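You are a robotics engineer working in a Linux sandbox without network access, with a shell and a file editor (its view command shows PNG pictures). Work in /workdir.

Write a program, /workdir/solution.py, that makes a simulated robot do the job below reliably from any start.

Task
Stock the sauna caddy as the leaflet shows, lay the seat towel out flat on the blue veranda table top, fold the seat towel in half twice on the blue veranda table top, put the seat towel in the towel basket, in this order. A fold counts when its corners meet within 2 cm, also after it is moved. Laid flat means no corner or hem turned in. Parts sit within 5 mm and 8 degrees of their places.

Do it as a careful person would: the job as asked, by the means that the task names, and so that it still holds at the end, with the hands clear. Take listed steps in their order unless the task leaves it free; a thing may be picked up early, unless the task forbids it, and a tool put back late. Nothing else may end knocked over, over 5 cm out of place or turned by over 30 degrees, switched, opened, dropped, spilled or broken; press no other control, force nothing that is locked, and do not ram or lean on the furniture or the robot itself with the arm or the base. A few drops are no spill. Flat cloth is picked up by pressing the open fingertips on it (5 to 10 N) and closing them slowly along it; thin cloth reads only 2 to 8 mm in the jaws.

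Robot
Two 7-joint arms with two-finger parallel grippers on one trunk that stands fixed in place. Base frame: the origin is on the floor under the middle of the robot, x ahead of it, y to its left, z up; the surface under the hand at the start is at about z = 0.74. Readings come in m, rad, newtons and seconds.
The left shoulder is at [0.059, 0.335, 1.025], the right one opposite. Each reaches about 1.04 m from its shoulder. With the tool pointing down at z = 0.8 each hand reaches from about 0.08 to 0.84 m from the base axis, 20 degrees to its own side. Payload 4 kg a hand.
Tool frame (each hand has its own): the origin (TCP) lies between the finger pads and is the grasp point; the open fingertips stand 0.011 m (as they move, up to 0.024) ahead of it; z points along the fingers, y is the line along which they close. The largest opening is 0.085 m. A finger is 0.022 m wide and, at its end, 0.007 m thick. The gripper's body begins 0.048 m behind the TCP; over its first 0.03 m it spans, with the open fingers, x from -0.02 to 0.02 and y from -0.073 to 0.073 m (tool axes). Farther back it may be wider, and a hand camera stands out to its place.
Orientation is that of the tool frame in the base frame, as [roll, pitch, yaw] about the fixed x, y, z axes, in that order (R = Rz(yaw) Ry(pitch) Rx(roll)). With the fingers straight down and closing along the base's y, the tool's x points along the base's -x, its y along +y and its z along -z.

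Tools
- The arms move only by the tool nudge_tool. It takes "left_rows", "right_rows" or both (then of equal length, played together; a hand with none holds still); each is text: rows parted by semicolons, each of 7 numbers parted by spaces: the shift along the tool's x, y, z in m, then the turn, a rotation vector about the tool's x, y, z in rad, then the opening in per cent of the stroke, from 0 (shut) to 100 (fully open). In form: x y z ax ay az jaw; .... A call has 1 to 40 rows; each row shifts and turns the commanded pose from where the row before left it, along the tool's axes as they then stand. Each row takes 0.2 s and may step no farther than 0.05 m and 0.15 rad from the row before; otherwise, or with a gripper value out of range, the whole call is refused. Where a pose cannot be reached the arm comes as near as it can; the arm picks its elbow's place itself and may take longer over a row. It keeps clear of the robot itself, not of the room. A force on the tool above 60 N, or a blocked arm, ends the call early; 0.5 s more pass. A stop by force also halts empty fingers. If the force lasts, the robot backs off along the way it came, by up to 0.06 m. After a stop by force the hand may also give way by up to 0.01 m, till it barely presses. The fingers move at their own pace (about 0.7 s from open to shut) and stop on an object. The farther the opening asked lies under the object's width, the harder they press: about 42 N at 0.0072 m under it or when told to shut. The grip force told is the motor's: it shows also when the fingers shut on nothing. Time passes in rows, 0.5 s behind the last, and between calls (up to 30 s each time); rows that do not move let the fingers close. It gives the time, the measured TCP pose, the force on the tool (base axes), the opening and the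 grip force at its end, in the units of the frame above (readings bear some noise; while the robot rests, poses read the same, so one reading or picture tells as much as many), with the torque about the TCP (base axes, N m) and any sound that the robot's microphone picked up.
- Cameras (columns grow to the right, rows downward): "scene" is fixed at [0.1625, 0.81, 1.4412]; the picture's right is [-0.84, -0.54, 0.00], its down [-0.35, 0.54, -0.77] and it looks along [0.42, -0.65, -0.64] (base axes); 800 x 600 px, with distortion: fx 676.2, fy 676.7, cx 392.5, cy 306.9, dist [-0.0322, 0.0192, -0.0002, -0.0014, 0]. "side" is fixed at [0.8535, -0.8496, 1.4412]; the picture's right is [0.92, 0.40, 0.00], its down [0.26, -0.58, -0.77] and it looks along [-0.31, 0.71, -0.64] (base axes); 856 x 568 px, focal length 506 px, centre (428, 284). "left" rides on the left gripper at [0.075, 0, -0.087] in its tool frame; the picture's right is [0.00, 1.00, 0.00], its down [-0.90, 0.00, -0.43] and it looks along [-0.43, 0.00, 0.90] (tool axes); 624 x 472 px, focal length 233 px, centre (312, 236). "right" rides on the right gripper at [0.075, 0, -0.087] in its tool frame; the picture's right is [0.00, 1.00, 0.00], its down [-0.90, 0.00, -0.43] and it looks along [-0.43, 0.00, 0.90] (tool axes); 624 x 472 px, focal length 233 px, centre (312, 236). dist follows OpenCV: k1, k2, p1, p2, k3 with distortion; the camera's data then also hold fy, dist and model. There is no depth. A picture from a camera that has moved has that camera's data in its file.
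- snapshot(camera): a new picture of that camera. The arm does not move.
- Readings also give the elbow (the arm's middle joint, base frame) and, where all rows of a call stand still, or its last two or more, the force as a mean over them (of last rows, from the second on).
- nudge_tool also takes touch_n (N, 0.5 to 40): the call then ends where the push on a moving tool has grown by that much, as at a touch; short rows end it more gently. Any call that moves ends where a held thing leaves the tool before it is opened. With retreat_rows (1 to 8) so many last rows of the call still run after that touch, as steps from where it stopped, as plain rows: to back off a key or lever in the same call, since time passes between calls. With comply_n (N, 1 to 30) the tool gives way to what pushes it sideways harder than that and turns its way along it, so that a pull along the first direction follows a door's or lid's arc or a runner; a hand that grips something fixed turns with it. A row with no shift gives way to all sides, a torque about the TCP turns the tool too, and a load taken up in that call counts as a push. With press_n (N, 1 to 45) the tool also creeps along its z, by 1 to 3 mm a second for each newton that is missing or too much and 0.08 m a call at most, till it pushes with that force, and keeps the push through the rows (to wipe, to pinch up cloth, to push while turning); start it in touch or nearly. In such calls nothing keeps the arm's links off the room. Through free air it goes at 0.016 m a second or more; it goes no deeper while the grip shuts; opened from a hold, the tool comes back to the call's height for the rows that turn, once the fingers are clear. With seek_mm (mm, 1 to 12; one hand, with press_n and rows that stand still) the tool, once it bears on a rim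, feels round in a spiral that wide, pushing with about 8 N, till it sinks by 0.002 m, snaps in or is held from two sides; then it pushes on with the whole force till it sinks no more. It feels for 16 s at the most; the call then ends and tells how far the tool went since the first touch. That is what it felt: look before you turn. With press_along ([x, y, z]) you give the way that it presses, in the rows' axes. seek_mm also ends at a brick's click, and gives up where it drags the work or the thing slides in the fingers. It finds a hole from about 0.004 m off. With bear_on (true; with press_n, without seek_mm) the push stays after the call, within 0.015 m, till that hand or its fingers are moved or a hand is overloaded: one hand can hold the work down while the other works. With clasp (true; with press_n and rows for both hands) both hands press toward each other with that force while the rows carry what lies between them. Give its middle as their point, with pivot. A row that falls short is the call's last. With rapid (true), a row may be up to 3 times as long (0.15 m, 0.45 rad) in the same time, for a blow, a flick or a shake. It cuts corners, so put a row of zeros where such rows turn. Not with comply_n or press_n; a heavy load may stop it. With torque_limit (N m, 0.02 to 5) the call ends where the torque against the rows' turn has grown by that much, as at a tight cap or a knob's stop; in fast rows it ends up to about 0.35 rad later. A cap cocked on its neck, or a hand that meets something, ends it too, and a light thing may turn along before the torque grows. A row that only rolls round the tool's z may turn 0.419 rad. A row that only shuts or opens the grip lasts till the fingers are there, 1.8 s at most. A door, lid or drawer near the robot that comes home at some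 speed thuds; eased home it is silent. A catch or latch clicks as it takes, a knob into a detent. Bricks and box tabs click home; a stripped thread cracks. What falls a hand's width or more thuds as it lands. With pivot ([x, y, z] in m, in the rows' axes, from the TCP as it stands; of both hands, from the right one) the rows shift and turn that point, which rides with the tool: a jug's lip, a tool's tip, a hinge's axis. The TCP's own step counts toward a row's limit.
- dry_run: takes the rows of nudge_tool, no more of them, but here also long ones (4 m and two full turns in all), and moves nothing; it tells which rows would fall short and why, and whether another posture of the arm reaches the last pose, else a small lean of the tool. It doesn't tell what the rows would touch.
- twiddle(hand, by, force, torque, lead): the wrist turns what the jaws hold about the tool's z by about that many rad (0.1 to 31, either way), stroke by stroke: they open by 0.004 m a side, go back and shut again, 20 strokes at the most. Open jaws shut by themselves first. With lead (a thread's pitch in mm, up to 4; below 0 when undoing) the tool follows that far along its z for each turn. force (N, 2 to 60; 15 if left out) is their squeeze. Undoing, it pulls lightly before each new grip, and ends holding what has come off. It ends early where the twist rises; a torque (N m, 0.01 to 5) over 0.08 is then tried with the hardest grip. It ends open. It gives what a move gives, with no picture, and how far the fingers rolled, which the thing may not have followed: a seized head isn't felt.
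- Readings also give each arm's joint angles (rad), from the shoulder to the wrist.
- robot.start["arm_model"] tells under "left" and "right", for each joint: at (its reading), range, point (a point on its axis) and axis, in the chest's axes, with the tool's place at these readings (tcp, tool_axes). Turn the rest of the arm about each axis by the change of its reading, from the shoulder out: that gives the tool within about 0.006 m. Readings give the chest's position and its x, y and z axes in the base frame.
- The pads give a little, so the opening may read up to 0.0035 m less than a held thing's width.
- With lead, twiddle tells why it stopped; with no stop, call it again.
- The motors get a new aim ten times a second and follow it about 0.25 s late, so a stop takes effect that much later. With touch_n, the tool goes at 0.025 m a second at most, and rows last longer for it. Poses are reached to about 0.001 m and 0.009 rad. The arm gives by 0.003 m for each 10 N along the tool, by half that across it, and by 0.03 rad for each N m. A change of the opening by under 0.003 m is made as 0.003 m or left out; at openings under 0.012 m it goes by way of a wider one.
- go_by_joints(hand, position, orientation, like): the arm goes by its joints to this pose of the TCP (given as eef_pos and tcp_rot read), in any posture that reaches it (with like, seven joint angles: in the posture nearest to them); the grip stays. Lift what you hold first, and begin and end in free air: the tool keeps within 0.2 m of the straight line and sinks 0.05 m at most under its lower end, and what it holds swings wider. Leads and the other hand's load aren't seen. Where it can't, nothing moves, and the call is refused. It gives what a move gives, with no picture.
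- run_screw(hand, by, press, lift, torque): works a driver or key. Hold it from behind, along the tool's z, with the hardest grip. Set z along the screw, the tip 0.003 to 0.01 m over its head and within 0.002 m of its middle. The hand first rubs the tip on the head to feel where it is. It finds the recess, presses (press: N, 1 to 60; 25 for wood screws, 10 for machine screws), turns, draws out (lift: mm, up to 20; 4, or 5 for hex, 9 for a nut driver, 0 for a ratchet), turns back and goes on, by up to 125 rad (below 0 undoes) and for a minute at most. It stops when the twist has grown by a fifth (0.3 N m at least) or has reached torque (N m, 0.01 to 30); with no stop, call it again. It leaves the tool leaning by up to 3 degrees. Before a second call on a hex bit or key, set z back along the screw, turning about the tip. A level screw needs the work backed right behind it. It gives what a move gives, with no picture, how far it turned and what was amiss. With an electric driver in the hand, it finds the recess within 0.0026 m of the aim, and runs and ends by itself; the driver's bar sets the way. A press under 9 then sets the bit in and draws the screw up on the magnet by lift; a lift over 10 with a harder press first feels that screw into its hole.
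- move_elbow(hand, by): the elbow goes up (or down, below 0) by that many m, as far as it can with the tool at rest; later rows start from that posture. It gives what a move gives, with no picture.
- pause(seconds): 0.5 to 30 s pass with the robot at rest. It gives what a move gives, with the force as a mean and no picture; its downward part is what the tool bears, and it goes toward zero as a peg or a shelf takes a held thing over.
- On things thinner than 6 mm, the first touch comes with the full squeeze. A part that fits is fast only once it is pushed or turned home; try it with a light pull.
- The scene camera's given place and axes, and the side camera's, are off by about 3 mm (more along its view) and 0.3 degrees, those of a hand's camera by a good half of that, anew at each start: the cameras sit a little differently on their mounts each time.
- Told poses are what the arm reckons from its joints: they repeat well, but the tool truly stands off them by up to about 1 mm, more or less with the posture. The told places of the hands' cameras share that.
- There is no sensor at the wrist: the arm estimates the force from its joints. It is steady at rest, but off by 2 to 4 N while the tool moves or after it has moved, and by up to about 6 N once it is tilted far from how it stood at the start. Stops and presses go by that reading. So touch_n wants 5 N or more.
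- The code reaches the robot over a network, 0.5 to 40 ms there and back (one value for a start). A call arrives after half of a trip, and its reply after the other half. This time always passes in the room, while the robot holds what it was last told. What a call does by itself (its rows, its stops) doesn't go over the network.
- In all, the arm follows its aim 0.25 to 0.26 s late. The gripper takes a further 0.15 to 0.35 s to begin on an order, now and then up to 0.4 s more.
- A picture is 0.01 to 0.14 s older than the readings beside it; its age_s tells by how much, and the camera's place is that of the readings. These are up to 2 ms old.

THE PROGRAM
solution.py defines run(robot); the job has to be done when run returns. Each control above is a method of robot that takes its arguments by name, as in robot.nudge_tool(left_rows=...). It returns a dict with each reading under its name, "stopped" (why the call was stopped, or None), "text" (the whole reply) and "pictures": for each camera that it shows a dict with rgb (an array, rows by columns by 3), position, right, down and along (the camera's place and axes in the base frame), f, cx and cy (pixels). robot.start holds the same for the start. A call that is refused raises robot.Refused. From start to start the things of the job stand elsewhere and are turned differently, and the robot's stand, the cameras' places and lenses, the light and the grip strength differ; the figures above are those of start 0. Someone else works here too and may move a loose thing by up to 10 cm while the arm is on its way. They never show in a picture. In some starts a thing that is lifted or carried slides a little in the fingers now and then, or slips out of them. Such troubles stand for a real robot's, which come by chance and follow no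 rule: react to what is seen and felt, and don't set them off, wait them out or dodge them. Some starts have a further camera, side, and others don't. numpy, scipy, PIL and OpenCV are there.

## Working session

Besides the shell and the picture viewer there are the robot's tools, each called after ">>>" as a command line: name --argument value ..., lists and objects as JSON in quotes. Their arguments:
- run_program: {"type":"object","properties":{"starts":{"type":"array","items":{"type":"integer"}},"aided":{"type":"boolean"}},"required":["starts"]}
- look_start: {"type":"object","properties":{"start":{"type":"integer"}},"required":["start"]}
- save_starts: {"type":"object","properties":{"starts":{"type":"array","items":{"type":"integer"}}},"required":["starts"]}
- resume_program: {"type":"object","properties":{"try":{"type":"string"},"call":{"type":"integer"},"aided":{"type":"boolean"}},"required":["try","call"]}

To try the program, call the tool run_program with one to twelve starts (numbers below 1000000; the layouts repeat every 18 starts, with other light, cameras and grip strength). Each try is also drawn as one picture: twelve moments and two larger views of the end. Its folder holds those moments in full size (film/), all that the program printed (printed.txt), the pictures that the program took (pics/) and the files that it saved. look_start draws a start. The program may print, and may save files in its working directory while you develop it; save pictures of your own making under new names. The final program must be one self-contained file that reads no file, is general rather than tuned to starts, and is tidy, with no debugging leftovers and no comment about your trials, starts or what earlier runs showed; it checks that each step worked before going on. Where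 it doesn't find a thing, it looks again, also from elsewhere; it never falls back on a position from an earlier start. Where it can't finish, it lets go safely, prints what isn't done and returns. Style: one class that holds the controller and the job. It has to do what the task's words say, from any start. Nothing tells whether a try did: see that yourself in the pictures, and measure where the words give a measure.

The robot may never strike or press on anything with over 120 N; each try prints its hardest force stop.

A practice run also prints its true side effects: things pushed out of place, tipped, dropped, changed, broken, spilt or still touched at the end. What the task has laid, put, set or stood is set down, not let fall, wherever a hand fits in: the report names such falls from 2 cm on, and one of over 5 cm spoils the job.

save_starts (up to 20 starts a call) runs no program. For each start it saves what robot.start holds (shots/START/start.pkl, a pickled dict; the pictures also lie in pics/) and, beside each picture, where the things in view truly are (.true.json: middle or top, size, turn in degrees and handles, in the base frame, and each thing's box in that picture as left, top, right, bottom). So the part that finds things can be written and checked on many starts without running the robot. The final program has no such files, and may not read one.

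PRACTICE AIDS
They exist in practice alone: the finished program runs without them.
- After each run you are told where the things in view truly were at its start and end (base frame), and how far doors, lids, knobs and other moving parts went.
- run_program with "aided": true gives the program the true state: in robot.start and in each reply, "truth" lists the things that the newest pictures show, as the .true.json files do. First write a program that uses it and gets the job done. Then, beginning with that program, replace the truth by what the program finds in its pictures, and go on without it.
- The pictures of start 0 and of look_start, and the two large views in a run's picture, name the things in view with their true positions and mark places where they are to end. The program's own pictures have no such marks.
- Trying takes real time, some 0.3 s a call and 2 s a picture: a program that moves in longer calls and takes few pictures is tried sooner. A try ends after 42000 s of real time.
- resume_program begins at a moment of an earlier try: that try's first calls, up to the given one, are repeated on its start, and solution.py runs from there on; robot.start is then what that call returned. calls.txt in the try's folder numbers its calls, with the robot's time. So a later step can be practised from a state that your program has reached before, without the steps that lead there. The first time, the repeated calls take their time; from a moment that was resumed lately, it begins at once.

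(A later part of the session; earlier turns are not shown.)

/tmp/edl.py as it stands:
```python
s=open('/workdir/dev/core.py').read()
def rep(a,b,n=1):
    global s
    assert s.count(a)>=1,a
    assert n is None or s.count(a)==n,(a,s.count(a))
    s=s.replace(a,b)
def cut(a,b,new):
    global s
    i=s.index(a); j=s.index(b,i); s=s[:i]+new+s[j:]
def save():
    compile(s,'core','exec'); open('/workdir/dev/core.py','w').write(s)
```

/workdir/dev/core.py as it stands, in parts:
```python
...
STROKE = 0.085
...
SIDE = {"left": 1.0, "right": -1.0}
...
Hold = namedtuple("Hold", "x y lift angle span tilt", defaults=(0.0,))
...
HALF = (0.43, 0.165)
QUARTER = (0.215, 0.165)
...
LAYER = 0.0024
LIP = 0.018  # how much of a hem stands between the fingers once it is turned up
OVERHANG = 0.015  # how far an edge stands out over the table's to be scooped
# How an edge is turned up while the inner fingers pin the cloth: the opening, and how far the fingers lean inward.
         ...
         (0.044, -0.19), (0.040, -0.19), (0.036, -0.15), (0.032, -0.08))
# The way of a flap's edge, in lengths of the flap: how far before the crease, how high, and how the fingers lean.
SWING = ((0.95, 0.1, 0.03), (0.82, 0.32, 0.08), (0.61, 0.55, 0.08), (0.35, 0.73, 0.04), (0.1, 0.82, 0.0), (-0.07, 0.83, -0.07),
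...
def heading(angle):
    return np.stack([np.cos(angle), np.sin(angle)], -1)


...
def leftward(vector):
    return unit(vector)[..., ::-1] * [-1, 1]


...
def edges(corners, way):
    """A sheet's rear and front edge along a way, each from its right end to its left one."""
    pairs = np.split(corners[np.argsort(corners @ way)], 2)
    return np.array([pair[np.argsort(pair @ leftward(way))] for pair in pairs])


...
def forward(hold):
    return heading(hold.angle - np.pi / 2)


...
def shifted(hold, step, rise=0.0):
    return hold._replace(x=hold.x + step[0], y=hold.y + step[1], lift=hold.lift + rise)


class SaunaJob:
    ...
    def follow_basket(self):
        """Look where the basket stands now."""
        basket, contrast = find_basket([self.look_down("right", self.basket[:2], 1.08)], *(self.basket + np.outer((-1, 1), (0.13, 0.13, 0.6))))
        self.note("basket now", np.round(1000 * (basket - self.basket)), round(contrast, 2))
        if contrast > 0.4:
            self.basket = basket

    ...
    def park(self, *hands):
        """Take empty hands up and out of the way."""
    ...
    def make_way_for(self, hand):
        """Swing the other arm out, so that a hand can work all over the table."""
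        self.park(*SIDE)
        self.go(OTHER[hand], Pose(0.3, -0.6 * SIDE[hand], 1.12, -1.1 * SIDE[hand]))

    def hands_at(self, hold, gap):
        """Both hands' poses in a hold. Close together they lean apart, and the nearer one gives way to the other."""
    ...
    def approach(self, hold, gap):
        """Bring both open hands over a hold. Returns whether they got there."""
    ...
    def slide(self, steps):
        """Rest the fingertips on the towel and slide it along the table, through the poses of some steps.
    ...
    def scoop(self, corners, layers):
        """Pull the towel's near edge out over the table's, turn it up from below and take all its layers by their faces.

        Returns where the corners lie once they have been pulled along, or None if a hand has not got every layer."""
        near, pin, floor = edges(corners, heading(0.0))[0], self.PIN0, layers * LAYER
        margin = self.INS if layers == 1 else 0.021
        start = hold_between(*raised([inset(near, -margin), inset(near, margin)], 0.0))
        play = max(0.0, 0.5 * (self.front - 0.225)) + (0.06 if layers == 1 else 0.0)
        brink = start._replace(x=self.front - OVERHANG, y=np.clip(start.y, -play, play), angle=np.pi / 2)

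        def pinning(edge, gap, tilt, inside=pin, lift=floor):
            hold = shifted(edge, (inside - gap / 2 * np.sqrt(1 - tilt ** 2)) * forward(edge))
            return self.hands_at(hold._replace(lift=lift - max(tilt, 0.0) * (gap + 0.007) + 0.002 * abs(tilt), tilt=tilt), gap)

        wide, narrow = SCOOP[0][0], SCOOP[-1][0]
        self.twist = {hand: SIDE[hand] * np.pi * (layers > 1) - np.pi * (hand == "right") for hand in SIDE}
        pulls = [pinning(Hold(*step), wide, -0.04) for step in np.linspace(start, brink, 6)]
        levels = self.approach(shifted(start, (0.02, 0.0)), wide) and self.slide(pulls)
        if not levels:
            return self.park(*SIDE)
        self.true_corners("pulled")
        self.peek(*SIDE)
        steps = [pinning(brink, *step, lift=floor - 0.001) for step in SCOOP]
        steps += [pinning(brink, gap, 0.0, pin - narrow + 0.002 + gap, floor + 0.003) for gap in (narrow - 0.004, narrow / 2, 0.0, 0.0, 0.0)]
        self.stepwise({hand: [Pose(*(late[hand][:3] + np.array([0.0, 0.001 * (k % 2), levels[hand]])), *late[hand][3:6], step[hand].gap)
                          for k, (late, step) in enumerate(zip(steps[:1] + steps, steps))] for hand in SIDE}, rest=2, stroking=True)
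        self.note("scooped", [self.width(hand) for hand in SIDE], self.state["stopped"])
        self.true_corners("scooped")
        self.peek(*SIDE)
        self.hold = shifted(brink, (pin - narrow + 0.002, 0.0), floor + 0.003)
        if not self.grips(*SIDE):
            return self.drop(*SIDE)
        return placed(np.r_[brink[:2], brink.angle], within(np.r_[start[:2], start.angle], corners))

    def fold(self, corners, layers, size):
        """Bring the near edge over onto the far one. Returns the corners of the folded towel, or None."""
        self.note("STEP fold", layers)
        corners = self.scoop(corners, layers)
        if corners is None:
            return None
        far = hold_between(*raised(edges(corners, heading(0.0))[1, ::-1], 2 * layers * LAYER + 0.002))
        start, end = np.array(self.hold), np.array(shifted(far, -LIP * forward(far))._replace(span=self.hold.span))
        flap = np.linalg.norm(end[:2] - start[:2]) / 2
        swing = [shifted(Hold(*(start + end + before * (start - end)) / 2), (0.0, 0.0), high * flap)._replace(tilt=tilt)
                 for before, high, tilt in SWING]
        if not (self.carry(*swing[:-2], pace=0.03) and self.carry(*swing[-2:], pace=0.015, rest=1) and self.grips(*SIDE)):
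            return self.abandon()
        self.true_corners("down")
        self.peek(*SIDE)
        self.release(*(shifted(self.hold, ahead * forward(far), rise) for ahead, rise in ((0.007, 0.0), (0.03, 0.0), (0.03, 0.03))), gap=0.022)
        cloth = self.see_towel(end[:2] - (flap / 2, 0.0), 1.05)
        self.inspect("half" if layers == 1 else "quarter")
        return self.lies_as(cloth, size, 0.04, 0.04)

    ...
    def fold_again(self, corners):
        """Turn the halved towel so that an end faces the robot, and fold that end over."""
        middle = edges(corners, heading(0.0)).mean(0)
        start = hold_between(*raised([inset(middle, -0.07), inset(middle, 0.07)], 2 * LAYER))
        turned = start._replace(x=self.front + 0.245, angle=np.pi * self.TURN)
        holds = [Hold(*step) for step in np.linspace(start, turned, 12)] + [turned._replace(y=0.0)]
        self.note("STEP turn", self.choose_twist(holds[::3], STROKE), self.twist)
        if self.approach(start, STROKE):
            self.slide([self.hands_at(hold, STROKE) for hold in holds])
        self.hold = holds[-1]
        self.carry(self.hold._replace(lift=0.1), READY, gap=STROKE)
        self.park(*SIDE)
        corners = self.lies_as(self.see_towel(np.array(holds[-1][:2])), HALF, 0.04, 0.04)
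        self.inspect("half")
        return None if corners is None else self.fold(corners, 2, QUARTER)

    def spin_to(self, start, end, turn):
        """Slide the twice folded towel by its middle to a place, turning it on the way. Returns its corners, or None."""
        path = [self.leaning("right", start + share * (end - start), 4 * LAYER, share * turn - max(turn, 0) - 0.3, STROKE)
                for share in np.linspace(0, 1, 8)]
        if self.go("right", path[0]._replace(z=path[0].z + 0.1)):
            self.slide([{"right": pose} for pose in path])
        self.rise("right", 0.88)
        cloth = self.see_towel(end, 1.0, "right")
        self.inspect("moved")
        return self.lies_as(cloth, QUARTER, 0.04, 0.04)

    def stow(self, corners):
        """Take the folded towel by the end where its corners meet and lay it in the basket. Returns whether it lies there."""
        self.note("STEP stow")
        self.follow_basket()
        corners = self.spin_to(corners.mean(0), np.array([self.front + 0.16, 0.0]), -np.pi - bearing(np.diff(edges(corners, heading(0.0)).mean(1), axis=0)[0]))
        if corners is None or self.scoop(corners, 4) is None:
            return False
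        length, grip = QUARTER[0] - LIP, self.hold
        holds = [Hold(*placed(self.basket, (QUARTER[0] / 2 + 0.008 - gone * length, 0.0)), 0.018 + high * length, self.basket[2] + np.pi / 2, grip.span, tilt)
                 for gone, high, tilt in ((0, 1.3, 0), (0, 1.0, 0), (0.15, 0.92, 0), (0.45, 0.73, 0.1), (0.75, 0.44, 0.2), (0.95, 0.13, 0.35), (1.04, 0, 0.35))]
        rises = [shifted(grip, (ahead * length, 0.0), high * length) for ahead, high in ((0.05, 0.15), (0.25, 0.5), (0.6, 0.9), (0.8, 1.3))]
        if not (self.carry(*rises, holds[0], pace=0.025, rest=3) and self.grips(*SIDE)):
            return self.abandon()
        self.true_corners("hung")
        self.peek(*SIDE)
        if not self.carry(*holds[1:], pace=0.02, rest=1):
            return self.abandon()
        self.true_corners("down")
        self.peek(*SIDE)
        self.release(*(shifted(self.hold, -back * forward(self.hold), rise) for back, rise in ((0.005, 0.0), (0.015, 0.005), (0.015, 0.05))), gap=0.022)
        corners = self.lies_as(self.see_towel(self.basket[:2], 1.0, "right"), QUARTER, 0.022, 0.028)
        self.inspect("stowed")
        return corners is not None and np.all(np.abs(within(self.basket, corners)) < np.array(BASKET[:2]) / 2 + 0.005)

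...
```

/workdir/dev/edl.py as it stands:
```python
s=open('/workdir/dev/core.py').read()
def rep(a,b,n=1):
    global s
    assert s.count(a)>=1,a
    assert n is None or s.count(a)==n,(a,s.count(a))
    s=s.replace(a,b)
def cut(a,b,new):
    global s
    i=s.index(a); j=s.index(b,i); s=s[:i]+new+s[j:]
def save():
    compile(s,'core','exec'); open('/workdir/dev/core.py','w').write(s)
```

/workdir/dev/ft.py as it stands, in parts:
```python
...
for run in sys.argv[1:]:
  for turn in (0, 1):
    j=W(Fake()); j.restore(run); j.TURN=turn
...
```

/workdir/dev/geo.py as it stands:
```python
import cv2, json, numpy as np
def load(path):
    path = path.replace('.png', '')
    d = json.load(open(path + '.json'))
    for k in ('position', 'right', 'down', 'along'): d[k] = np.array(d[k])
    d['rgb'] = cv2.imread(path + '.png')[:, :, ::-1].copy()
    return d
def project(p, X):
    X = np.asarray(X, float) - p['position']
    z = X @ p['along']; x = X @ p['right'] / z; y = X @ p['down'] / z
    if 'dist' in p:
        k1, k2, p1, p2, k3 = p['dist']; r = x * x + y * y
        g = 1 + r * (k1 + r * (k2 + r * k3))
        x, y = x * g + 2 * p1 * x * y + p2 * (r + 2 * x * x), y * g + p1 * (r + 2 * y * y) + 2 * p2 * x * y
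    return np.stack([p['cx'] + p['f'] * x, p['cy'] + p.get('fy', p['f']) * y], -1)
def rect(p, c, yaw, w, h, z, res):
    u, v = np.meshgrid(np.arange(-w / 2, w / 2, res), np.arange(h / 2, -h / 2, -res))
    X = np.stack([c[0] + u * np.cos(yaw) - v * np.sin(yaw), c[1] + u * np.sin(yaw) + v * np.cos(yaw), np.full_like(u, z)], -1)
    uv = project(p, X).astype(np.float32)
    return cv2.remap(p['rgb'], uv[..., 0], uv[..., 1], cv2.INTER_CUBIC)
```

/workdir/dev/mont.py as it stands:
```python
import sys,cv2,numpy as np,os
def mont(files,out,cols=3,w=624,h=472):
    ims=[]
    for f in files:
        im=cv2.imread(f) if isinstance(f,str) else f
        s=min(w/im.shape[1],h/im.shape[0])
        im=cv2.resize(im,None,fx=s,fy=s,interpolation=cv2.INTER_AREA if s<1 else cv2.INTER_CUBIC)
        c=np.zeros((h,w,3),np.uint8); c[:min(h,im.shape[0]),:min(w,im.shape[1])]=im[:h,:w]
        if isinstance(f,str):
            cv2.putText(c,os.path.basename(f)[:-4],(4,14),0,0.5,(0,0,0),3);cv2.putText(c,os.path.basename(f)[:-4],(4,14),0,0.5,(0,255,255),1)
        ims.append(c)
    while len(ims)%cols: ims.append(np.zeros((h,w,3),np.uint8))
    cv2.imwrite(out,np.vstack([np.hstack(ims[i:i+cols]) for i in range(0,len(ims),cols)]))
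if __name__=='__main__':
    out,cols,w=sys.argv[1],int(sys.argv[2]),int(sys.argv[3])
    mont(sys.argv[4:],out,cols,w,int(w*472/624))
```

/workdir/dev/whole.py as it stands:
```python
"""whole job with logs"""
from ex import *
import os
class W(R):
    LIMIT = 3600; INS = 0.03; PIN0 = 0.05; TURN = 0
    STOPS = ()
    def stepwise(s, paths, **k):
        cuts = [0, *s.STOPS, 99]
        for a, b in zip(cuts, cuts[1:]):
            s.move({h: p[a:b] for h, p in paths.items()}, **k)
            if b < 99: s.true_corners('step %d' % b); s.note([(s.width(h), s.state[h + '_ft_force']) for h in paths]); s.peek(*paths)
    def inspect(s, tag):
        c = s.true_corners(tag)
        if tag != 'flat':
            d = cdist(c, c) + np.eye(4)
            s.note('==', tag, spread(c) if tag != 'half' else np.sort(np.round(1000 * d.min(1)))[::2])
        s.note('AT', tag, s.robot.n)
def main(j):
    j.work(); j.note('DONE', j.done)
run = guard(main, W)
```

View /workdir/v/a.png

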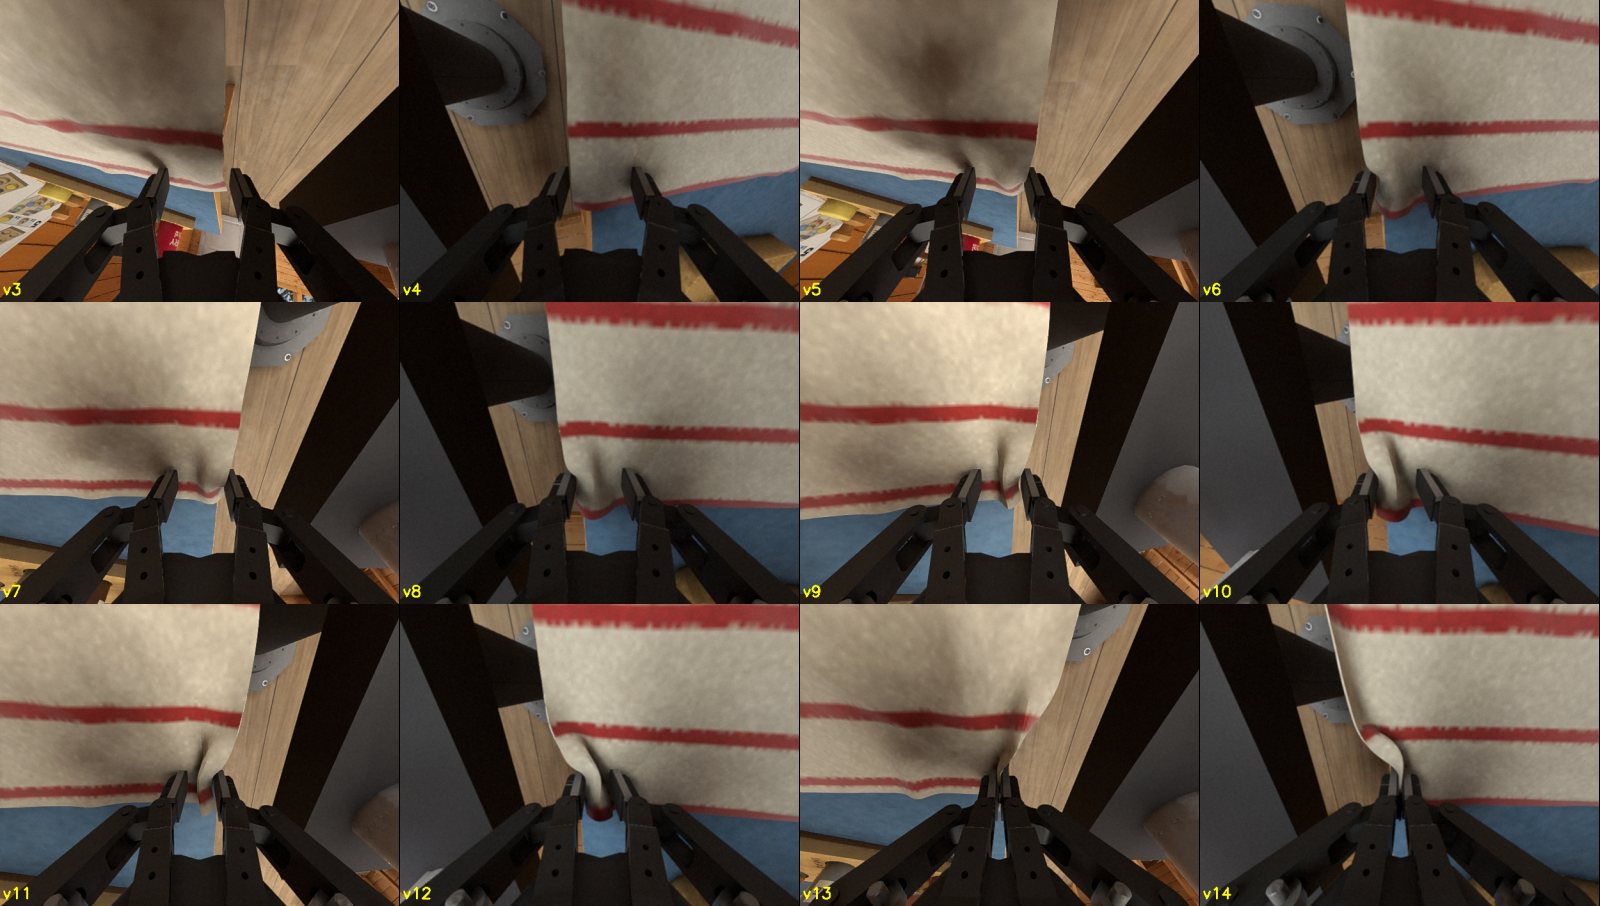

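```bash
cd /workdir/dev
cat > e1.py <<'E'
from edl import *
cut("OVERHANG =", "# The way of a flap", '''OVERHANG = 0.013  # how far an edge stands out over the table's to be scooped
# The way of the fingertip that scoops an edge up: how far inside it, how high, the opening, and how far the fingers lean inward.
SCOOP = np.array([(-7, 8, 85, 0), (-5, 2, 85, 320), (3, -21, 85, 320), (5.5, -22, 85, 320), (6.5, -16, 85, 320), (7.5, -10, 85, 320),
                  (8.5, -4, 85, 320), (10, 2, 85, 320), (12, 6, 78, 320), (14, 9, 71, 310), (16, 11, 64, 300), (18, 12, 57, 280),
                  (20, 13, 50, 260), (22, 13, 43, 240), (24, 13, 36, 220), (26, 13, 29, 200), (28, 13, 22, 180), (30, 12, 15, 160),
                  (32, 12, 0, 150), (34, 12, 0, 150), (34, 12, 0, 150)]) / 1000
''')
cut("        near, pin, floor =", "        margin =", "        near = edges(corners, heading(0.0))[0]\n")
cut("        def pinning(", "        if not levels:", '''        def hands(edge, inside, lift, gap, tilt):
            hold = shifted(edge, (inside + gap / 2 * np.sqrt(1 - tilt ** 2)) * forward(edge))
            return self.hands_at(hold._replace(lift=max(lift, layers * LAYER - max(tilt, 0.0) * gap), tilt=tilt), gap)

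        self.twist = {hand: SIDE[hand] * np.pi * (layers > 1) - np.pi * (hand == "right") for hand in SIDE}
        pulls = [hands(Hold(*step), -0.012, 0.0, 0.06, -0.04) for step in np.linspace(start, brink, 6)]
        levels = self.approach(shifted(start, (0.02, 0.0)), 0.06) and self.slide(pulls)
''')
cut("        steps = [pinning(", "        self.stepwise(", '''        steps = [hands(brink, -0.012, layers * LAYER + 0.008, 0.06, 0.0)] + [hands(brink, *step) for step in SCOOP[1:]]
''')
rep("levels[hand]])), *late", "0.0])), *late")
rep("shifted(brink, (pin - narrow + 0.002, 0.0), floor + 0.003)", "shifted(brink, (SCOOP[-1, 0], 0.0), SCOOP[-1, 1])._replace(tilt=SCOOP[-1, 3])")
save()
E
python3 e1.py; python3 ft.py 113_start58 113_start56 113_start57;  echo "[dict(FROM='113_start58', DO='once again stow', STOPS=(5,9,14))]" > variants.txt; echo 0 > count.txt
```

```text
113_start58 0 [ 0.113  0.225  0.008 -0.49 ] [41 41 40 41] 142 [ 0.027  0.145  0.012 -0.341] [139  55 225 139] 246 [ 0.027  0.173  0.013 -0.655] [ 71  45 219 173] 236
113_start58 1 [ 0.113  0.225  0.008 -0.49 ] [41 41 40 41] 142 [ 0.027  0.145  0.012 -0.341] [139  55 225 139] 246 [ 0.027  0.173  0.013 -0.655] [ 71  45 219 173] 236
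113_start56 0 [ 0.096  0.181  0.011 -0.462] [43 43 80 43] 144 [ 0.023  0.17   0.011 -0.369] [141  55 155 221] 248 [ 0.023  0.176  0.011 -0.686] [ 73  47  87 179] 242
113_start56 1 [ 0.096  0.181  0.011 -0.462] [43 43 80 43] 144 [ 0.023  0.17   0.011 -0.369] [141  55 155 221] 248 [ 0.023  0.176  0.011 -0.686] [ 73  47  87 179] 242
113_start57 0 [ 0.099  0.207  0.01  -0.591] [43 43 80 43] 144 [ 0.027  0.145  0.012 -0.341] [141  57 227 141] 248 [ 0.027  0.173  0.013 -0.369] [ 71  45 171 199] 226
113_start57 1 [ 0.099  0.207  0.01  -0.591] [43 43 80 43] 144 [ 0.027  0.145  0.012 -0.341] [141  57 227 141] 248 [ 0.027  0.173  0.013 -0.369] [ 71  45 171 199] 226
```

>>> resume_program --try "113_start58" --call 213 --aided true

```text
start 58: the program ran to its end; ended at 506 s after 104 calls; force stops 0; side effects: none; picture: runs/122_start58/film.png
truly, at the start (base frame, m): sauna caddy middle [0.492, 0.472, 0.751], turned 64.0 degrees; brown scent bottle middle [0.674, 0.213, 0.785], turned 88.0 degrees; green scent bottle middle [0.622, 0.141, 0.785], turned -108.0 degrees; grey scent bottle middle [0.534, 0.16, 0.785], turned 113.0 degrees; foot balm pot middle [0.396, 0.123, 0.766], turned 169.0 degrees; round yellow soap middle [0.348, 0.047, 0.758], turned -174.0 degrees; round bath brush middle [0.362, 0.207, 0.773], turned -112.0 degrees; berry cordial can middle [0.523, 0.257, 0.786], turned -95.0 degrees; berry cordial can middle [0.642, 0.049, 0.786], turned -125.0 degrees; seat towel middle [0.446, -0.065, 0.759], its own corners [[0.456, 0.04, 0.741], [0.511, -0.108, 0.741], [0.392, -0.18, 0.742], [0.347, -0.013, 0.756]], 27% lying open; blue veranda table top top [0.62, 0.0, 0.74], turned -90.0 degrees; towel basket top [0.488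, -0.379, 0.745], turned -107.0 degrees; towel basket middle [0.488, -0.379, 0.76], turned -107.0 degrees; sauna caddy leaflet middle [0.845, 0.383, 0.873], turned -89.0 degrees
truly, at the end (base frame, m): sauna caddy middle [0.492, 0.472, 0.751], turned 64.0 degrees; brown scent bottle middle [0.438, 0.459, 0.793], turned 57.0 degrees; grey scent bottle middle [0.506, 0.426, 0.793], turned 113.0 degrees; foot balm pot middle [0.537, 0.488, 0.774], turned 168.0 degrees; round yellow soap middle [0.576, 0.392, 0.766], turned -174.0 degrees; round bath brush middle [0.606, 0.454, 0.781], turned -112.0 degrees; seat towel middle [0.604, 0.01, 0.745], its own corners [[0.691, -0.08, 0.743], [0.71, -0.062, 0.741], [0.706, -0.073, 0.743], [0.694, -0.08, 0.741]], 26% lying open; blue veranda table top top [0.62, 0.0, 0.74], turned -90.0 degrees; towel basket top [0.488, -0.379, 0.745], turned -107.0 degrees; towel basket middle [0.488, -0.379, 0.76], turned -107.0 degrees
```

```bash
cd /workdir; d=$(ls -d runs/*/ | tail -1); echo $d; cut -c1-200 $d/log.txt | tail -n +9 | grep -v "T round"; python3 dev/rd.py $d 4 400 3 4 5 6 7 8 9 10
```

```text
runs/122_start58/
[3 v0 t362 r6] STEP fold 1
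[9 v0 t376 r23] levels [np.float64(-0.0007), np.float64(-0.0009)]
[10 v0 t378 r30] slid [[1.6, 0.8, 3.9], [1.2, -1.8, 4.5]]
[11 v0 t378 r31] C pulled [[261, 292, 0], [262, -131, -3], [595, -138, 0], [596, 288, 0]] 0.749
[15 v2 t384 r49] C step 5 [[263, 293, 0], [261, -130, -3], [593, -139, 0], [596, 287, 0]] 0.749
[15 v2 t384 r49] [(0.0853, [0.5, 1.6, -0.1]), (0.0853, [-0.9, 0.5, -0.6])]
[19 v4 t386 r57] C step 9 [[274, 293, 19], [266, -128, 13], [593, -139, 0], [596, 287, 0]] 0.76
[19 v4 t386 r57] [(0.0785, [0.3, 0.8, 0.0]), (0.0785, [0.1, -0.4, 1.5])]
[23 v6 t388 r65] C step 14 [[291, 285, 35], [279, -122, 33], [593, -139, 0], [596, 287, 0]] 0.776
[23 v6 t388 r65] [(0.0432, [1.0, 2.6, 0.5]), (0.0429, [0.3, 0.1, -0.1])]
[26 v8 t391 r77] scooped [0.0016, 0.0016] None
[27 v8 t391 r78] C scooped [[293, 284, 28], [291, -119, 37], [593, -139, 0], [596, 287, 0]] 0.778
[32 v10 t397 r114] C down [[577, 278, 16], [579, -128, 32], [609, -136, 2], [592, 285, 0]] 0.773
[38 v12 t405 r132] HOME left [-0.963, 0.555, -1.749, 1.531, 0.55, 1.695, 2.203]
[42 v13 t412 r139] C half [[586, 283, 4], [627, -133, 6], [640, -137, 0], [588, 286, 0]] 0.757
[42 v13 t412 r139] == half [ 5. 15.]
[42 v13 t412 r139] AT half 42
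[42 v13 t412 r139] sheet [12. -0. -1.  0.] stray 5.9 area 1.025
[42 v13 t412 r140] STEP turn True {'left': 0.0, 'right': -3.141592653589793}
[48 v13 t426 r160] levels [np.float64(-0.0017), np.float64(-0.0019)]
[49 v13 t432 r190] slid [[-0.5, 2.3, 2.3], [-1.0, 1.2, 4.2]]
[53 v14 t442 r201] sheet [ 2.  1. 12.  1.] stray 3.0 area 1.035
[54 v14 t442 r203] C half [[729, -81, 2], [307, -69, 5], [302, -81, 0], [732, -83, 0]] 0.757
[54 v14 t442 r203] == half [ 4. 14.]
[54 v14 t442 r203] AT half 54
[54 v14 t442 r203] STEP fold 2
[60 v14 t462 r232] levels [np.float64(-0.0027), np.float64(-0.003)]
[61 v14 t464 r245] slid [[3.2, 0.4, 2.5], [1.8, -0.2, 4.5]]
[62 v14 t464 r246] C pulled [[690, -76, 2], [265, -62, 4], [261, -73, 0], [694, -78, 0]] 0.755
[66 v16 t466 r258] C step 5 [[690, -76, 2], [265, -59, 5], [261, -70, 0], [694, -78, 0]] 0.761
[66 v16 t466 r258] [(0.0853, [1.7, 0.1, 0.3]), (0.0853, [-0.6, 0.3, 1.9])]
[70 v18 t468 r267] C step 9 [[690, -76, 2], [277, -57, 23], [273, -67, 22], [694, -78, 0]] 0.764
[70 v18 t468 r267] [(0.0785, [1.7, 0.0, -1.1]), (0.0785, [0.7, 0.5, 1.7])]
[74 v20 t470 r277] C step 14 [[690, -76, 2], [290, -53, 34], [286, -64, 34], [694, -78, 0]] 0.775
[74 v20 t470 r277] [(0.0429, [1.8, 1.1, 0.7]), (0.0429, [-1.0, -0.2, 0.2])]
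[77 v22 t473 r290] scooped [0.0023, 0.0023] None
[78 v22 t473 r291] C scooped [[690, -76, 2], [293, -52, 27], [292, -66, 29], [694, -78, 0]] 0.771
[83 v24 t480 r336] C down [[690, -78, 2], [680, -54, 28], [679, -68, 30], [693, -78, 0]] 0.772
[92 v27 t497 r361] C quarter [[691, -80, 2], [710, -62, 0], [706, -73, 2], [694, -80, 0]] 0.762
[92 v27 t497 r361] == quarter 26
[92 v27 t497 r361] AT quarter 92
[92 v27 t497 r361] sheet [6. 9. 6. 7.] stray 11.7 area 1.088
[92 v27 t497 r361] STEP stow
[94 v28 t499 r363] basket now [ 1. -1. -1.] 0.87
  [95] !! right hand out of reach, approached as far as the arm can: row 8 (row 8: the arm would meet the other arm; short by 0.011 m and 0.0 rad)
  [96] !! right hand out of reach, approached as far as the arm can: row 1 (row 1: the arm would meet the other arm; short by 0.033 m and 0.052 rad)
  [98] !! right hand out of reach, approached as far as the arm can: row 1 (row 1: the arm would meet the other arm; short by 0.042 m and 0.07 rad)
  [100] !! right hand out of reach, approached as far as the arm can: row 1 (row 1: the arm would meet the other arm; short by 0.038 m and 0.07 rad)
  [102] !! right hand out of reach, approached as far as the arm can: row 1 (row 1: the arm would meet the other arm; short by 0.045 m and 0.07 rad)
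[104 v32 t506 r373] C moved [[691, -80, 2], [710, -62, 0], [706, -73, 2], [694, -80, 0]] 0.762
[104 v32 t506 r373] == moved 26
[104 v32 t506 r373] AT moved 104
[104 v32 t506 r373] STOWED False
```

```bash
cd /workdir; python3 dev/rd.py runs/122_start58 4 400 5 6 9 10 11 12 13 14 19 20 23 24 25 26 27 28
```

```text
(no output)
```

View /workdir/v/a.png

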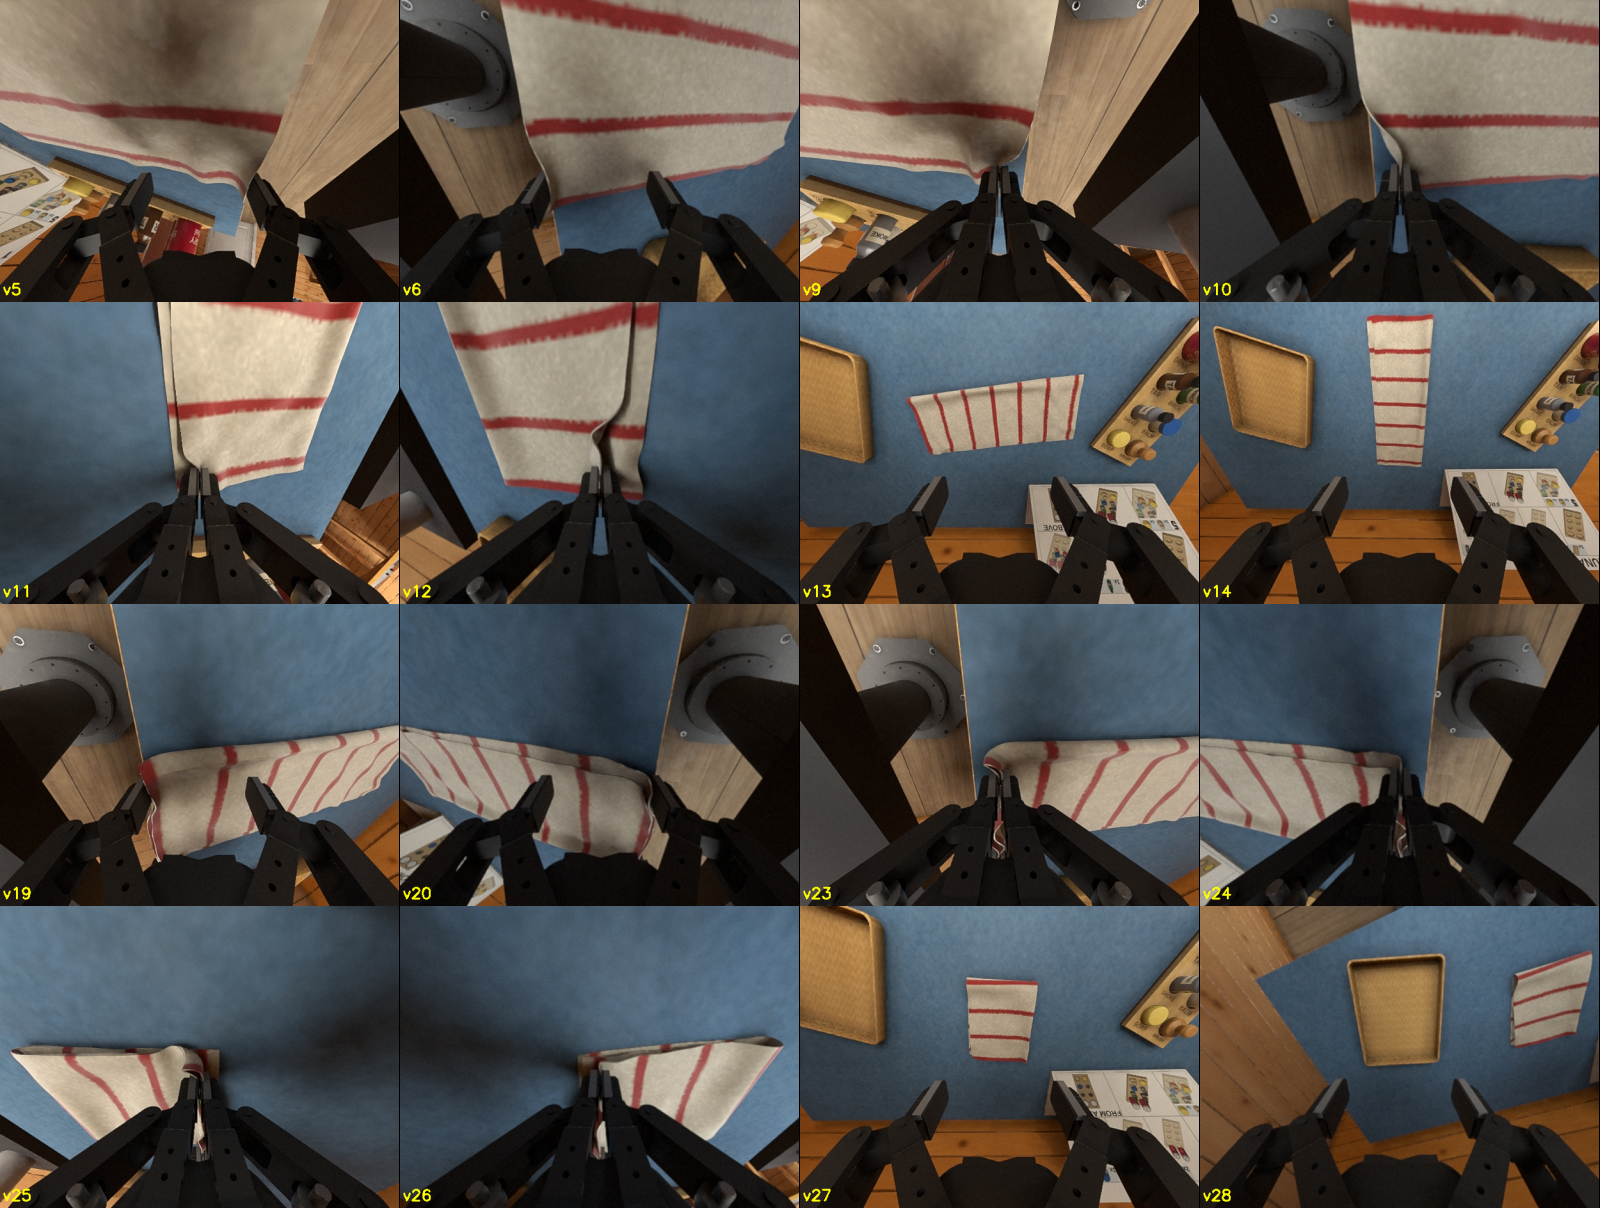

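```bash
cd /workdir/dev
cat > e1.py <<'E'
from edl import *
rep("(3, -21, 85, 320), (5.5, -22, 85, 320), (6.5, -16, 85, 320), (7.5, -10, 85, 320),\n                  (8.5, -4, 85, 320)",
    "(1, -18, 85, 320), (4, -18, 85, 320), (5.5, -13, 85, 320), (7, -8, 85, 320),\n                  (8.5, -3, 85, 320)")
rep("LIP = 0.018", "LIP = 0.021")
rep("[1, ::-1], 2 * layers * LAYER + 0.002))", "[1, ::-1], self.hold.lift + layers * LAYER))")
rep("((0.007, 0.0), (0.03, 0.0), (0.03, 0.03))", "((0.007, 0.0), (0.025, 0.0), (0.03, 0.03))")
rep('''        return None if corners is None else self.fold(corners, 2, QUARTER)
''', '''        if corners is None:
            return None
        hem = edges(corners, heading(0.0))[:, 0]
        return self.fold(np.vstack([hem, hem + HALF[1] * leftward(hem[1] - hem[0])]), 2, QUARTER)
''')
rep("angle=np.pi * self.TURN", "angle=0.0")
rep("share * turn - max(turn, 0) - 0.3, STROKE)\n                for share in np.linspace(0, 1, 8)]", "share ** 2 * turn - max(turn, 0) - 0.3, STROKE)\n                for share in np.linspace(0, 1, 8)]")
rep('''        self.follow_basket()
        corners = self.spin_to(''', '''        self.park(*SIDE)
        self.follow_basket()
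        corners = self.spin_to(''')
rep('''        if corners is None or self.scoop(corners, 4) is None:
            return False
''', '''        if corners is None:
            return False
        hem = edges(corners, heading(0.0))[:, 1]
        if self.scoop(np.vstack([hem, hem - HALF[1] * leftward(hem[1] - hem[0])]), 4) is None:
            return False
''')
save()
E
python3 e1.py; sed -i 's/for turn in (0, 1)/for turn in (0,)/' ft.py; python3 ft.py 113_start58;  echo "[dict(FROM='113_start58', DO='once again stow')]" > variants.txt; echo 0 > count.txt
```

```text
/workdir/dev/core.py:1056: RuntimeWarning: invalid value encountered in sqrt
  pose = Pose(0, 0, 0, yaw, np.arcsin(np.clip(ahead / np.sqrt(1 - aside ** 2), -1, 1)), np.arcsin(aside), gap)
/workdir/dev/core.py:1056: RuntimeWarning: invalid value encountered in arcsin
  pose = Pose(0, 0, 0, yaw, np.arcsin(np.clip(ahead / np.sqrt(1 - aside ** 2), -1, 1)), np.arcsin(aside), gap)
numpy/linalg/_linalg.py:2431: RuntimeWarning: invalid value encountered in det
  r = _umath_linalg.det(a, signature=signature)
Traceback (most recent call last):
  File "/workdir/dev/ft.py", line 24, in <module>
    L.clear(); c=step(c); out+=[np.round(np.min(L,0),3),np.argmin(L,0),len(L)]
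                 ~~~~^^^
  File "/workdir/dev/core.py", line 1590, in stow
    if not self.carry(*holds[1:], pace=0.02, rest=1):
           ~~~~~~~~~~^^^^^^^^^^^^^^^^^^^^^^^^^^^^^^^
  File "/workdir/dev/core.py", line 1118, in carry
    return self.move({hand: [step[hand] for step in steps] for hand in SIDE}, **options)
           ~~~~~~~~~^^^^^^^^^^^^^^^^^^^^^^^^^^^^^^^^^^^^^^^^^^^^^^^^^^^^^^^^^^^^^^^^^^^^
  File "/workdir/dev/ft.py", line 14, in move
    g=dict(j.goal); r=mv(paths,**k)
                      ~~^^^^^^^^^^^
  File "/workdir/dev/core.py", line 628, in move
    texts = {hand + "_rows": row_text(at[hand], [row[hand] for row in rows[:40]]) for hand in paths}
                             ~~~~~~~~^^^^^^^^^^^^^^^^^^^^^^^^^^^^^^^^^^^^^^^^^^^^
  File "/workdir/dev/core.py", line 138, in row_text
    steps = [np.r_[(place - last_place) @ last_axes, Rotation.from_matrix(last_axes.T @ axes).as_rotvec()]
                                                     ~~~~~~~~~~~~~~~~~~~~^^^^^^^^^^^^^^^^^^^^
  File "scipy/spatial/transform/_rotation.pyx", line 1159, in scipy.spatial.transform._rotation.Rotation.from_matrix
numpy.linalg.LinAlgError: SVD did not converge
```

>>> resume_program --try "113_start58" --call 213 --aided true

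```text
start 58: the program ran to its end; ended at 550 s after 98 calls; force stops 0; side effects: seat towel is still touched; picture: runs/123_start58/film.png
truly, at the start (base frame, m): sauna caddy middle [0.492, 0.472, 0.751], turned 64.0 degrees; brown scent bottle middle [0.674, 0.213, 0.785], turned 88.0 degrees; green scent bottle middle [0.622, 0.141, 0.785], turned -108.0 degrees; grey scent bottle middle [0.534, 0.16, 0.785], turned 113.0 degrees; foot balm pot middle [0.396, 0.123, 0.766], turned 169.0 degrees; round yellow soap middle [0.348, 0.047, 0.758], turned -174.0 degrees; round bath brush middle [0.362, 0.207, 0.773], turned -112.0 degrees; berry cordial can middle [0.523, 0.257, 0.786], turned -95.0 degrees; berry cordial can middle [0.642, 0.049, 0.786], turned -125.0 degrees; seat towel middle [0.446, -0.065, 0.759], its own corners [[0.456, 0.04, 0.741], [0.511, -0.108, 0.741], [0.392, -0.18, 0.742], [0.347, -0.013, 0.756]], 27% lying open; blue veranda table top top [0.62, 0.0, 0.74], turned -90.0 degrees; towel basket top [0.488, -0.379, 0.745], turned -107.0 degrees; towel basket middle [0.488, -0.379, 0.76], turned -107.0 degrees; sauna caddy leaflet middle [0.845, 0.383, 0.873], turned -89.0 degrees
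truly, at the end (base frame, m): sauna caddy middle [0.492, 0.472, 0.751], turned 64.0 degrees; brown scent bottle middle [0.438, 0.459, 0.793], turned 57.0 degrees; green scent bottle middle [0.467, 0.523, 0.793], turned -4.0 degrees; grey scent bottle middle [0.506, 0.426, 0.793], turned 113.0 degrees; foot balm pot middle [0.537, 0.488, 0.774], turned 168.0 degrees; round yellow soap middle [0.576, 0.392, 0.766], turned -174.0 degrees; round bath brush middle [0.606, 0.454, 0.781], turned -112.0 degrees; berry cordial can middle [0.369, 0.492, 0.794], turned -94.0 degrees; berry cordial can middle [0.399, 0.556, 0.794], turned 167.0 degrees; seat towel middle [0.6, -0.425, 0.93], its own corners [[0.596, -0.412, 1.024], [0.578, -0.473, 0.982], [0.611, -0.327, 1.025], [0.609, -0.347, 1.028]], 7% lying open; blue veranda table top top [0.62, 0.0, 0.74], turned -90.0 degrees; towel basket top [0.488, -0.379, 0.745], turned -107.0 degrees; towel basket middle [0.488, -0.379, 0.76], turned -107.0 degrees
/workdir/dev/core.py:1056: RuntimeWarning: invalid value encountered in sqrt
  pose = Pose(0, 0, 0, yaw, np.arcsin(np.clip(ahead / np.sqrt(1 - aside ** 2), -1, 1)), np.arcsin(aside), gap)
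/workdir/dev/core.py:1056: RuntimeWarning: invalid value encountered in arcsin
  pose = Pose(0, 0, 0, yaw, np.arcsin(np.clip(ahead / np.sqrt(1 - aside ** 2), -1, 1)), np.arcsin(aside), gap)
  r = _umath_linalg.det(a, signature=signature)
```

```bash
cd /workdir; d=$(ls -d runs/*/ | tail -1); echo $d; cut -c1-200 $d/log.txt | tail -n +9 | grep -v "T round"
```

```text
runs/123_start58/
[3 v0 t362 r6] STEP fold 1
[9 v0 t375 r26] levels [np.float64(-0.0009), np.float64(-0.001)]
[10 v0 t377 r35] slid [[3.2, 0.8, 4.3], [0.6, -0.8, 5.0]]
[11 v0 t377 r36] C pulled [[261, 292, 0], [262, -131, -3], [595, -139, 0], [596, 287, 0]] 0.749
[14 v2 t386 r74] scooped [0.0016, 0.0016] None
[15 v2 t386 r75] C scooped [[292, 281, 32], [290, -117, 37], [594, -139, 0], [596, 286, 0]] 0.778
[20 v4 t392 r122] C down [[575, 277, 28], [576, -127, 40], [605, -137, 0], [592, 285, 0]] 0.781
[26 v6 t399 r145] HOME left [-0.953, 0.565, -1.758, 1.527, 0.562, 1.705, 2.187]
[30 v7 t405 r152] C half [[580, 275, 37], [539, -143, 7], [607, -137, 0], [592, 285, 0]] 0.778
[30 v7 t405 r152] == half [40. 69.]
[30 v7 t405 r152] AT half 30
[30 v7 t405 r152] sheet [11. -3. -4.  2.] stray 8.0 area 1.02
[30 v7 t405 r153] STEP turn True {'left': 0.0, 'right': -3.141592653589793}
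[36 v7 t420 r186] levels [np.float64(-0.0013), np.float64(-0.0023)]
[37 v7 t426 r234] slid [[0.4, 1.3, 3.5], [-0.2, 0.9, 2.5]]
[41 v8 t436 r249] sheet [-0.  1. 12. -2.] stray 4.1 area 1.024
[42 v8 t436 r250] C half [[718, -66, 38], [305, -14, 5], [310, -83, 0], [732, -81, 0]] 0.779
[42 v8 t436 r250] == half [43. 69.]
[42 v8 t436 r250] AT half 42
[42 v8 t436 r250] STEP fold 2
[48 v8 t455 r279] levels [np.float64(-0.0029), np.float64(-0.0035)]
[49 v8 t457 r289] slid [[2.7, -0.2, 2.6], [0.7, -0.7, 4.0]]
[50 v8 t457 r290] C pulled [[682, -50, 39], [263, -13, 8], [265, -81, 0], [696, -67, 0]] 0.78
[53 v10 t463 r320] scooped [0.0023, 0.0021] None
[54 v10 t463 r321] C scooped [[680, -52, 38], [303, -13, 33], [292, -80, 26], [695, -68, 0]] 0.779
[59 v12 t469 r374] C down [[694, -7, 11], [647, 63, 2], [674, -79, 36], [695, -68, 0]] 0.777
[65 v14 t483 r401] HOME left [-0.998, 0.302, -1.428, 1.531, 0.3, 1.564, 2.519]
[69 v15 t489 r408] C quarter [[694, -4, 5], [647, 63, 2], [699, -81, 0], [695, -68, 0]] 0.769
[69 v15 t489 r408] == quarter 153
[69 v15 t489 r408] AT quarter 69
[69 v15 t489 r408] sheet [ 2. 13.  4.  3.] stray 13.6 area 1.078
[69 v15 t489 r408] STEP stow
[72 v16 t494 r412] basket now [ 1. -1. -1.] 0.87
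[75 v16 t500 r424] levels [np.float64(-0.0047)]
[76 v16 t506 r481] slid [[0.7, -0.5, 4.1]]
[80 v17 t514 r494] C moved [[335, 7, 5], [385, -58, 2], [328, 85, 0], [332, 71, 0]] 0.769
[80 v17 t514 r494] == moved 153
[80 v17 t514 r494] AT moved 80
[80 v17 t514 r494] sheet [ 2.  4.  4. 13.] stray 8.4 area 1.081
[86 v17 t534 r523] levels [np.float64(-0.0074), np.float64(-0.0061)]
[87 v17 t536 r535] slid [[3.0, 0.6, 3.2], [1.0, -2.8, 5.4]]
[88 v17 t536 r536] C pulled [[268, 6, 5], [316, -59, 1], [261, 82, 0], [265, 69, 0]] 0.769
[91 v19 t542 r571] scooped [0.0023, 0.0036] None
[92 v19 t542 r572] C scooped [[278, 5, 23], [314, -60, 2], [291, 84, 31], [292, 64, 25]] 0.781
[96 v21 t550 r636] C hung [[596, -412, 283], [578, -473, 241], [611, -327, 284], [609, -347, 287]] 1.041
[98 v23 t550 r638] Traceback (most recent call last):
  File "/workdir/dev/res.py", line 38, in run
    try: fn(j)
         ~~^^^
  File "/workdir/dev/j2.py", line 16, in main
    if step == 'stow': j.note('STOWED', j.stow(corners))
                                        ~~~~~~^^^^^^^^^
  File "/workdir/dev/core.py", line 1590, in stow
    if not self.carry(*holds[1:], pace=0.02, rest=1):
           ~~~~~~~~~~^^^^^^^^^^^^^^^^^^^^^^^^^^^^^^^
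  File "/workdir/dev/core.py", line 1118, in carry
    return self.move({hand: [step[hand] for step in steps] for hand in SIDE}, **options)
           ~~~~~~~~~^^^^^^^^^^^^^^^^^^^^^^^^^^^^^^^^^^^^^^^^^^^^^^^^^^^^^^^^^^^^^^^^^^^^
  File "/workdir/dev/core.py", line 628, in move
    texts = {hand + "_rows": row_text(at[hand], [row[hand] for row in rows[:40]]) for hand in paths}
                             ~~~~~~~~^^^^^^^^^^^^^^^^^^^^^^^^^^^^^^^^^^^^^^^^^^^^
  File "/workdir/dev/core.py", line 138, in row_text
    steps = [np.r_[(place - last_place) @ last_axes, Rotation.from_matrix(last_axes.T @ axes).as_rotvec()]
                                                     ~~~~~~~~~~~~~~~~~~~~^^^^^^^^^^^^^^^^^^^^
  File "scipy/spatial/transform/_rotation.pyx", line 1159, in scipy.spatial.transform._rotation.Rotation.from_matrix
    u, s, vh = gufunc(a, signature=signature)
               ~~~~~~^^^^^^^^^^^^^^^^^^^^^^^^
    raise LinAlgError("SVD did not converge")
numpy.linalg.LinAlgError: SVD did not converge
```

```bash
cd /workdir; python3 dev/rd.py runs/123_start58 3 530 3 4 5 6 7 8 16 22 23
```

```text
(no output)
```

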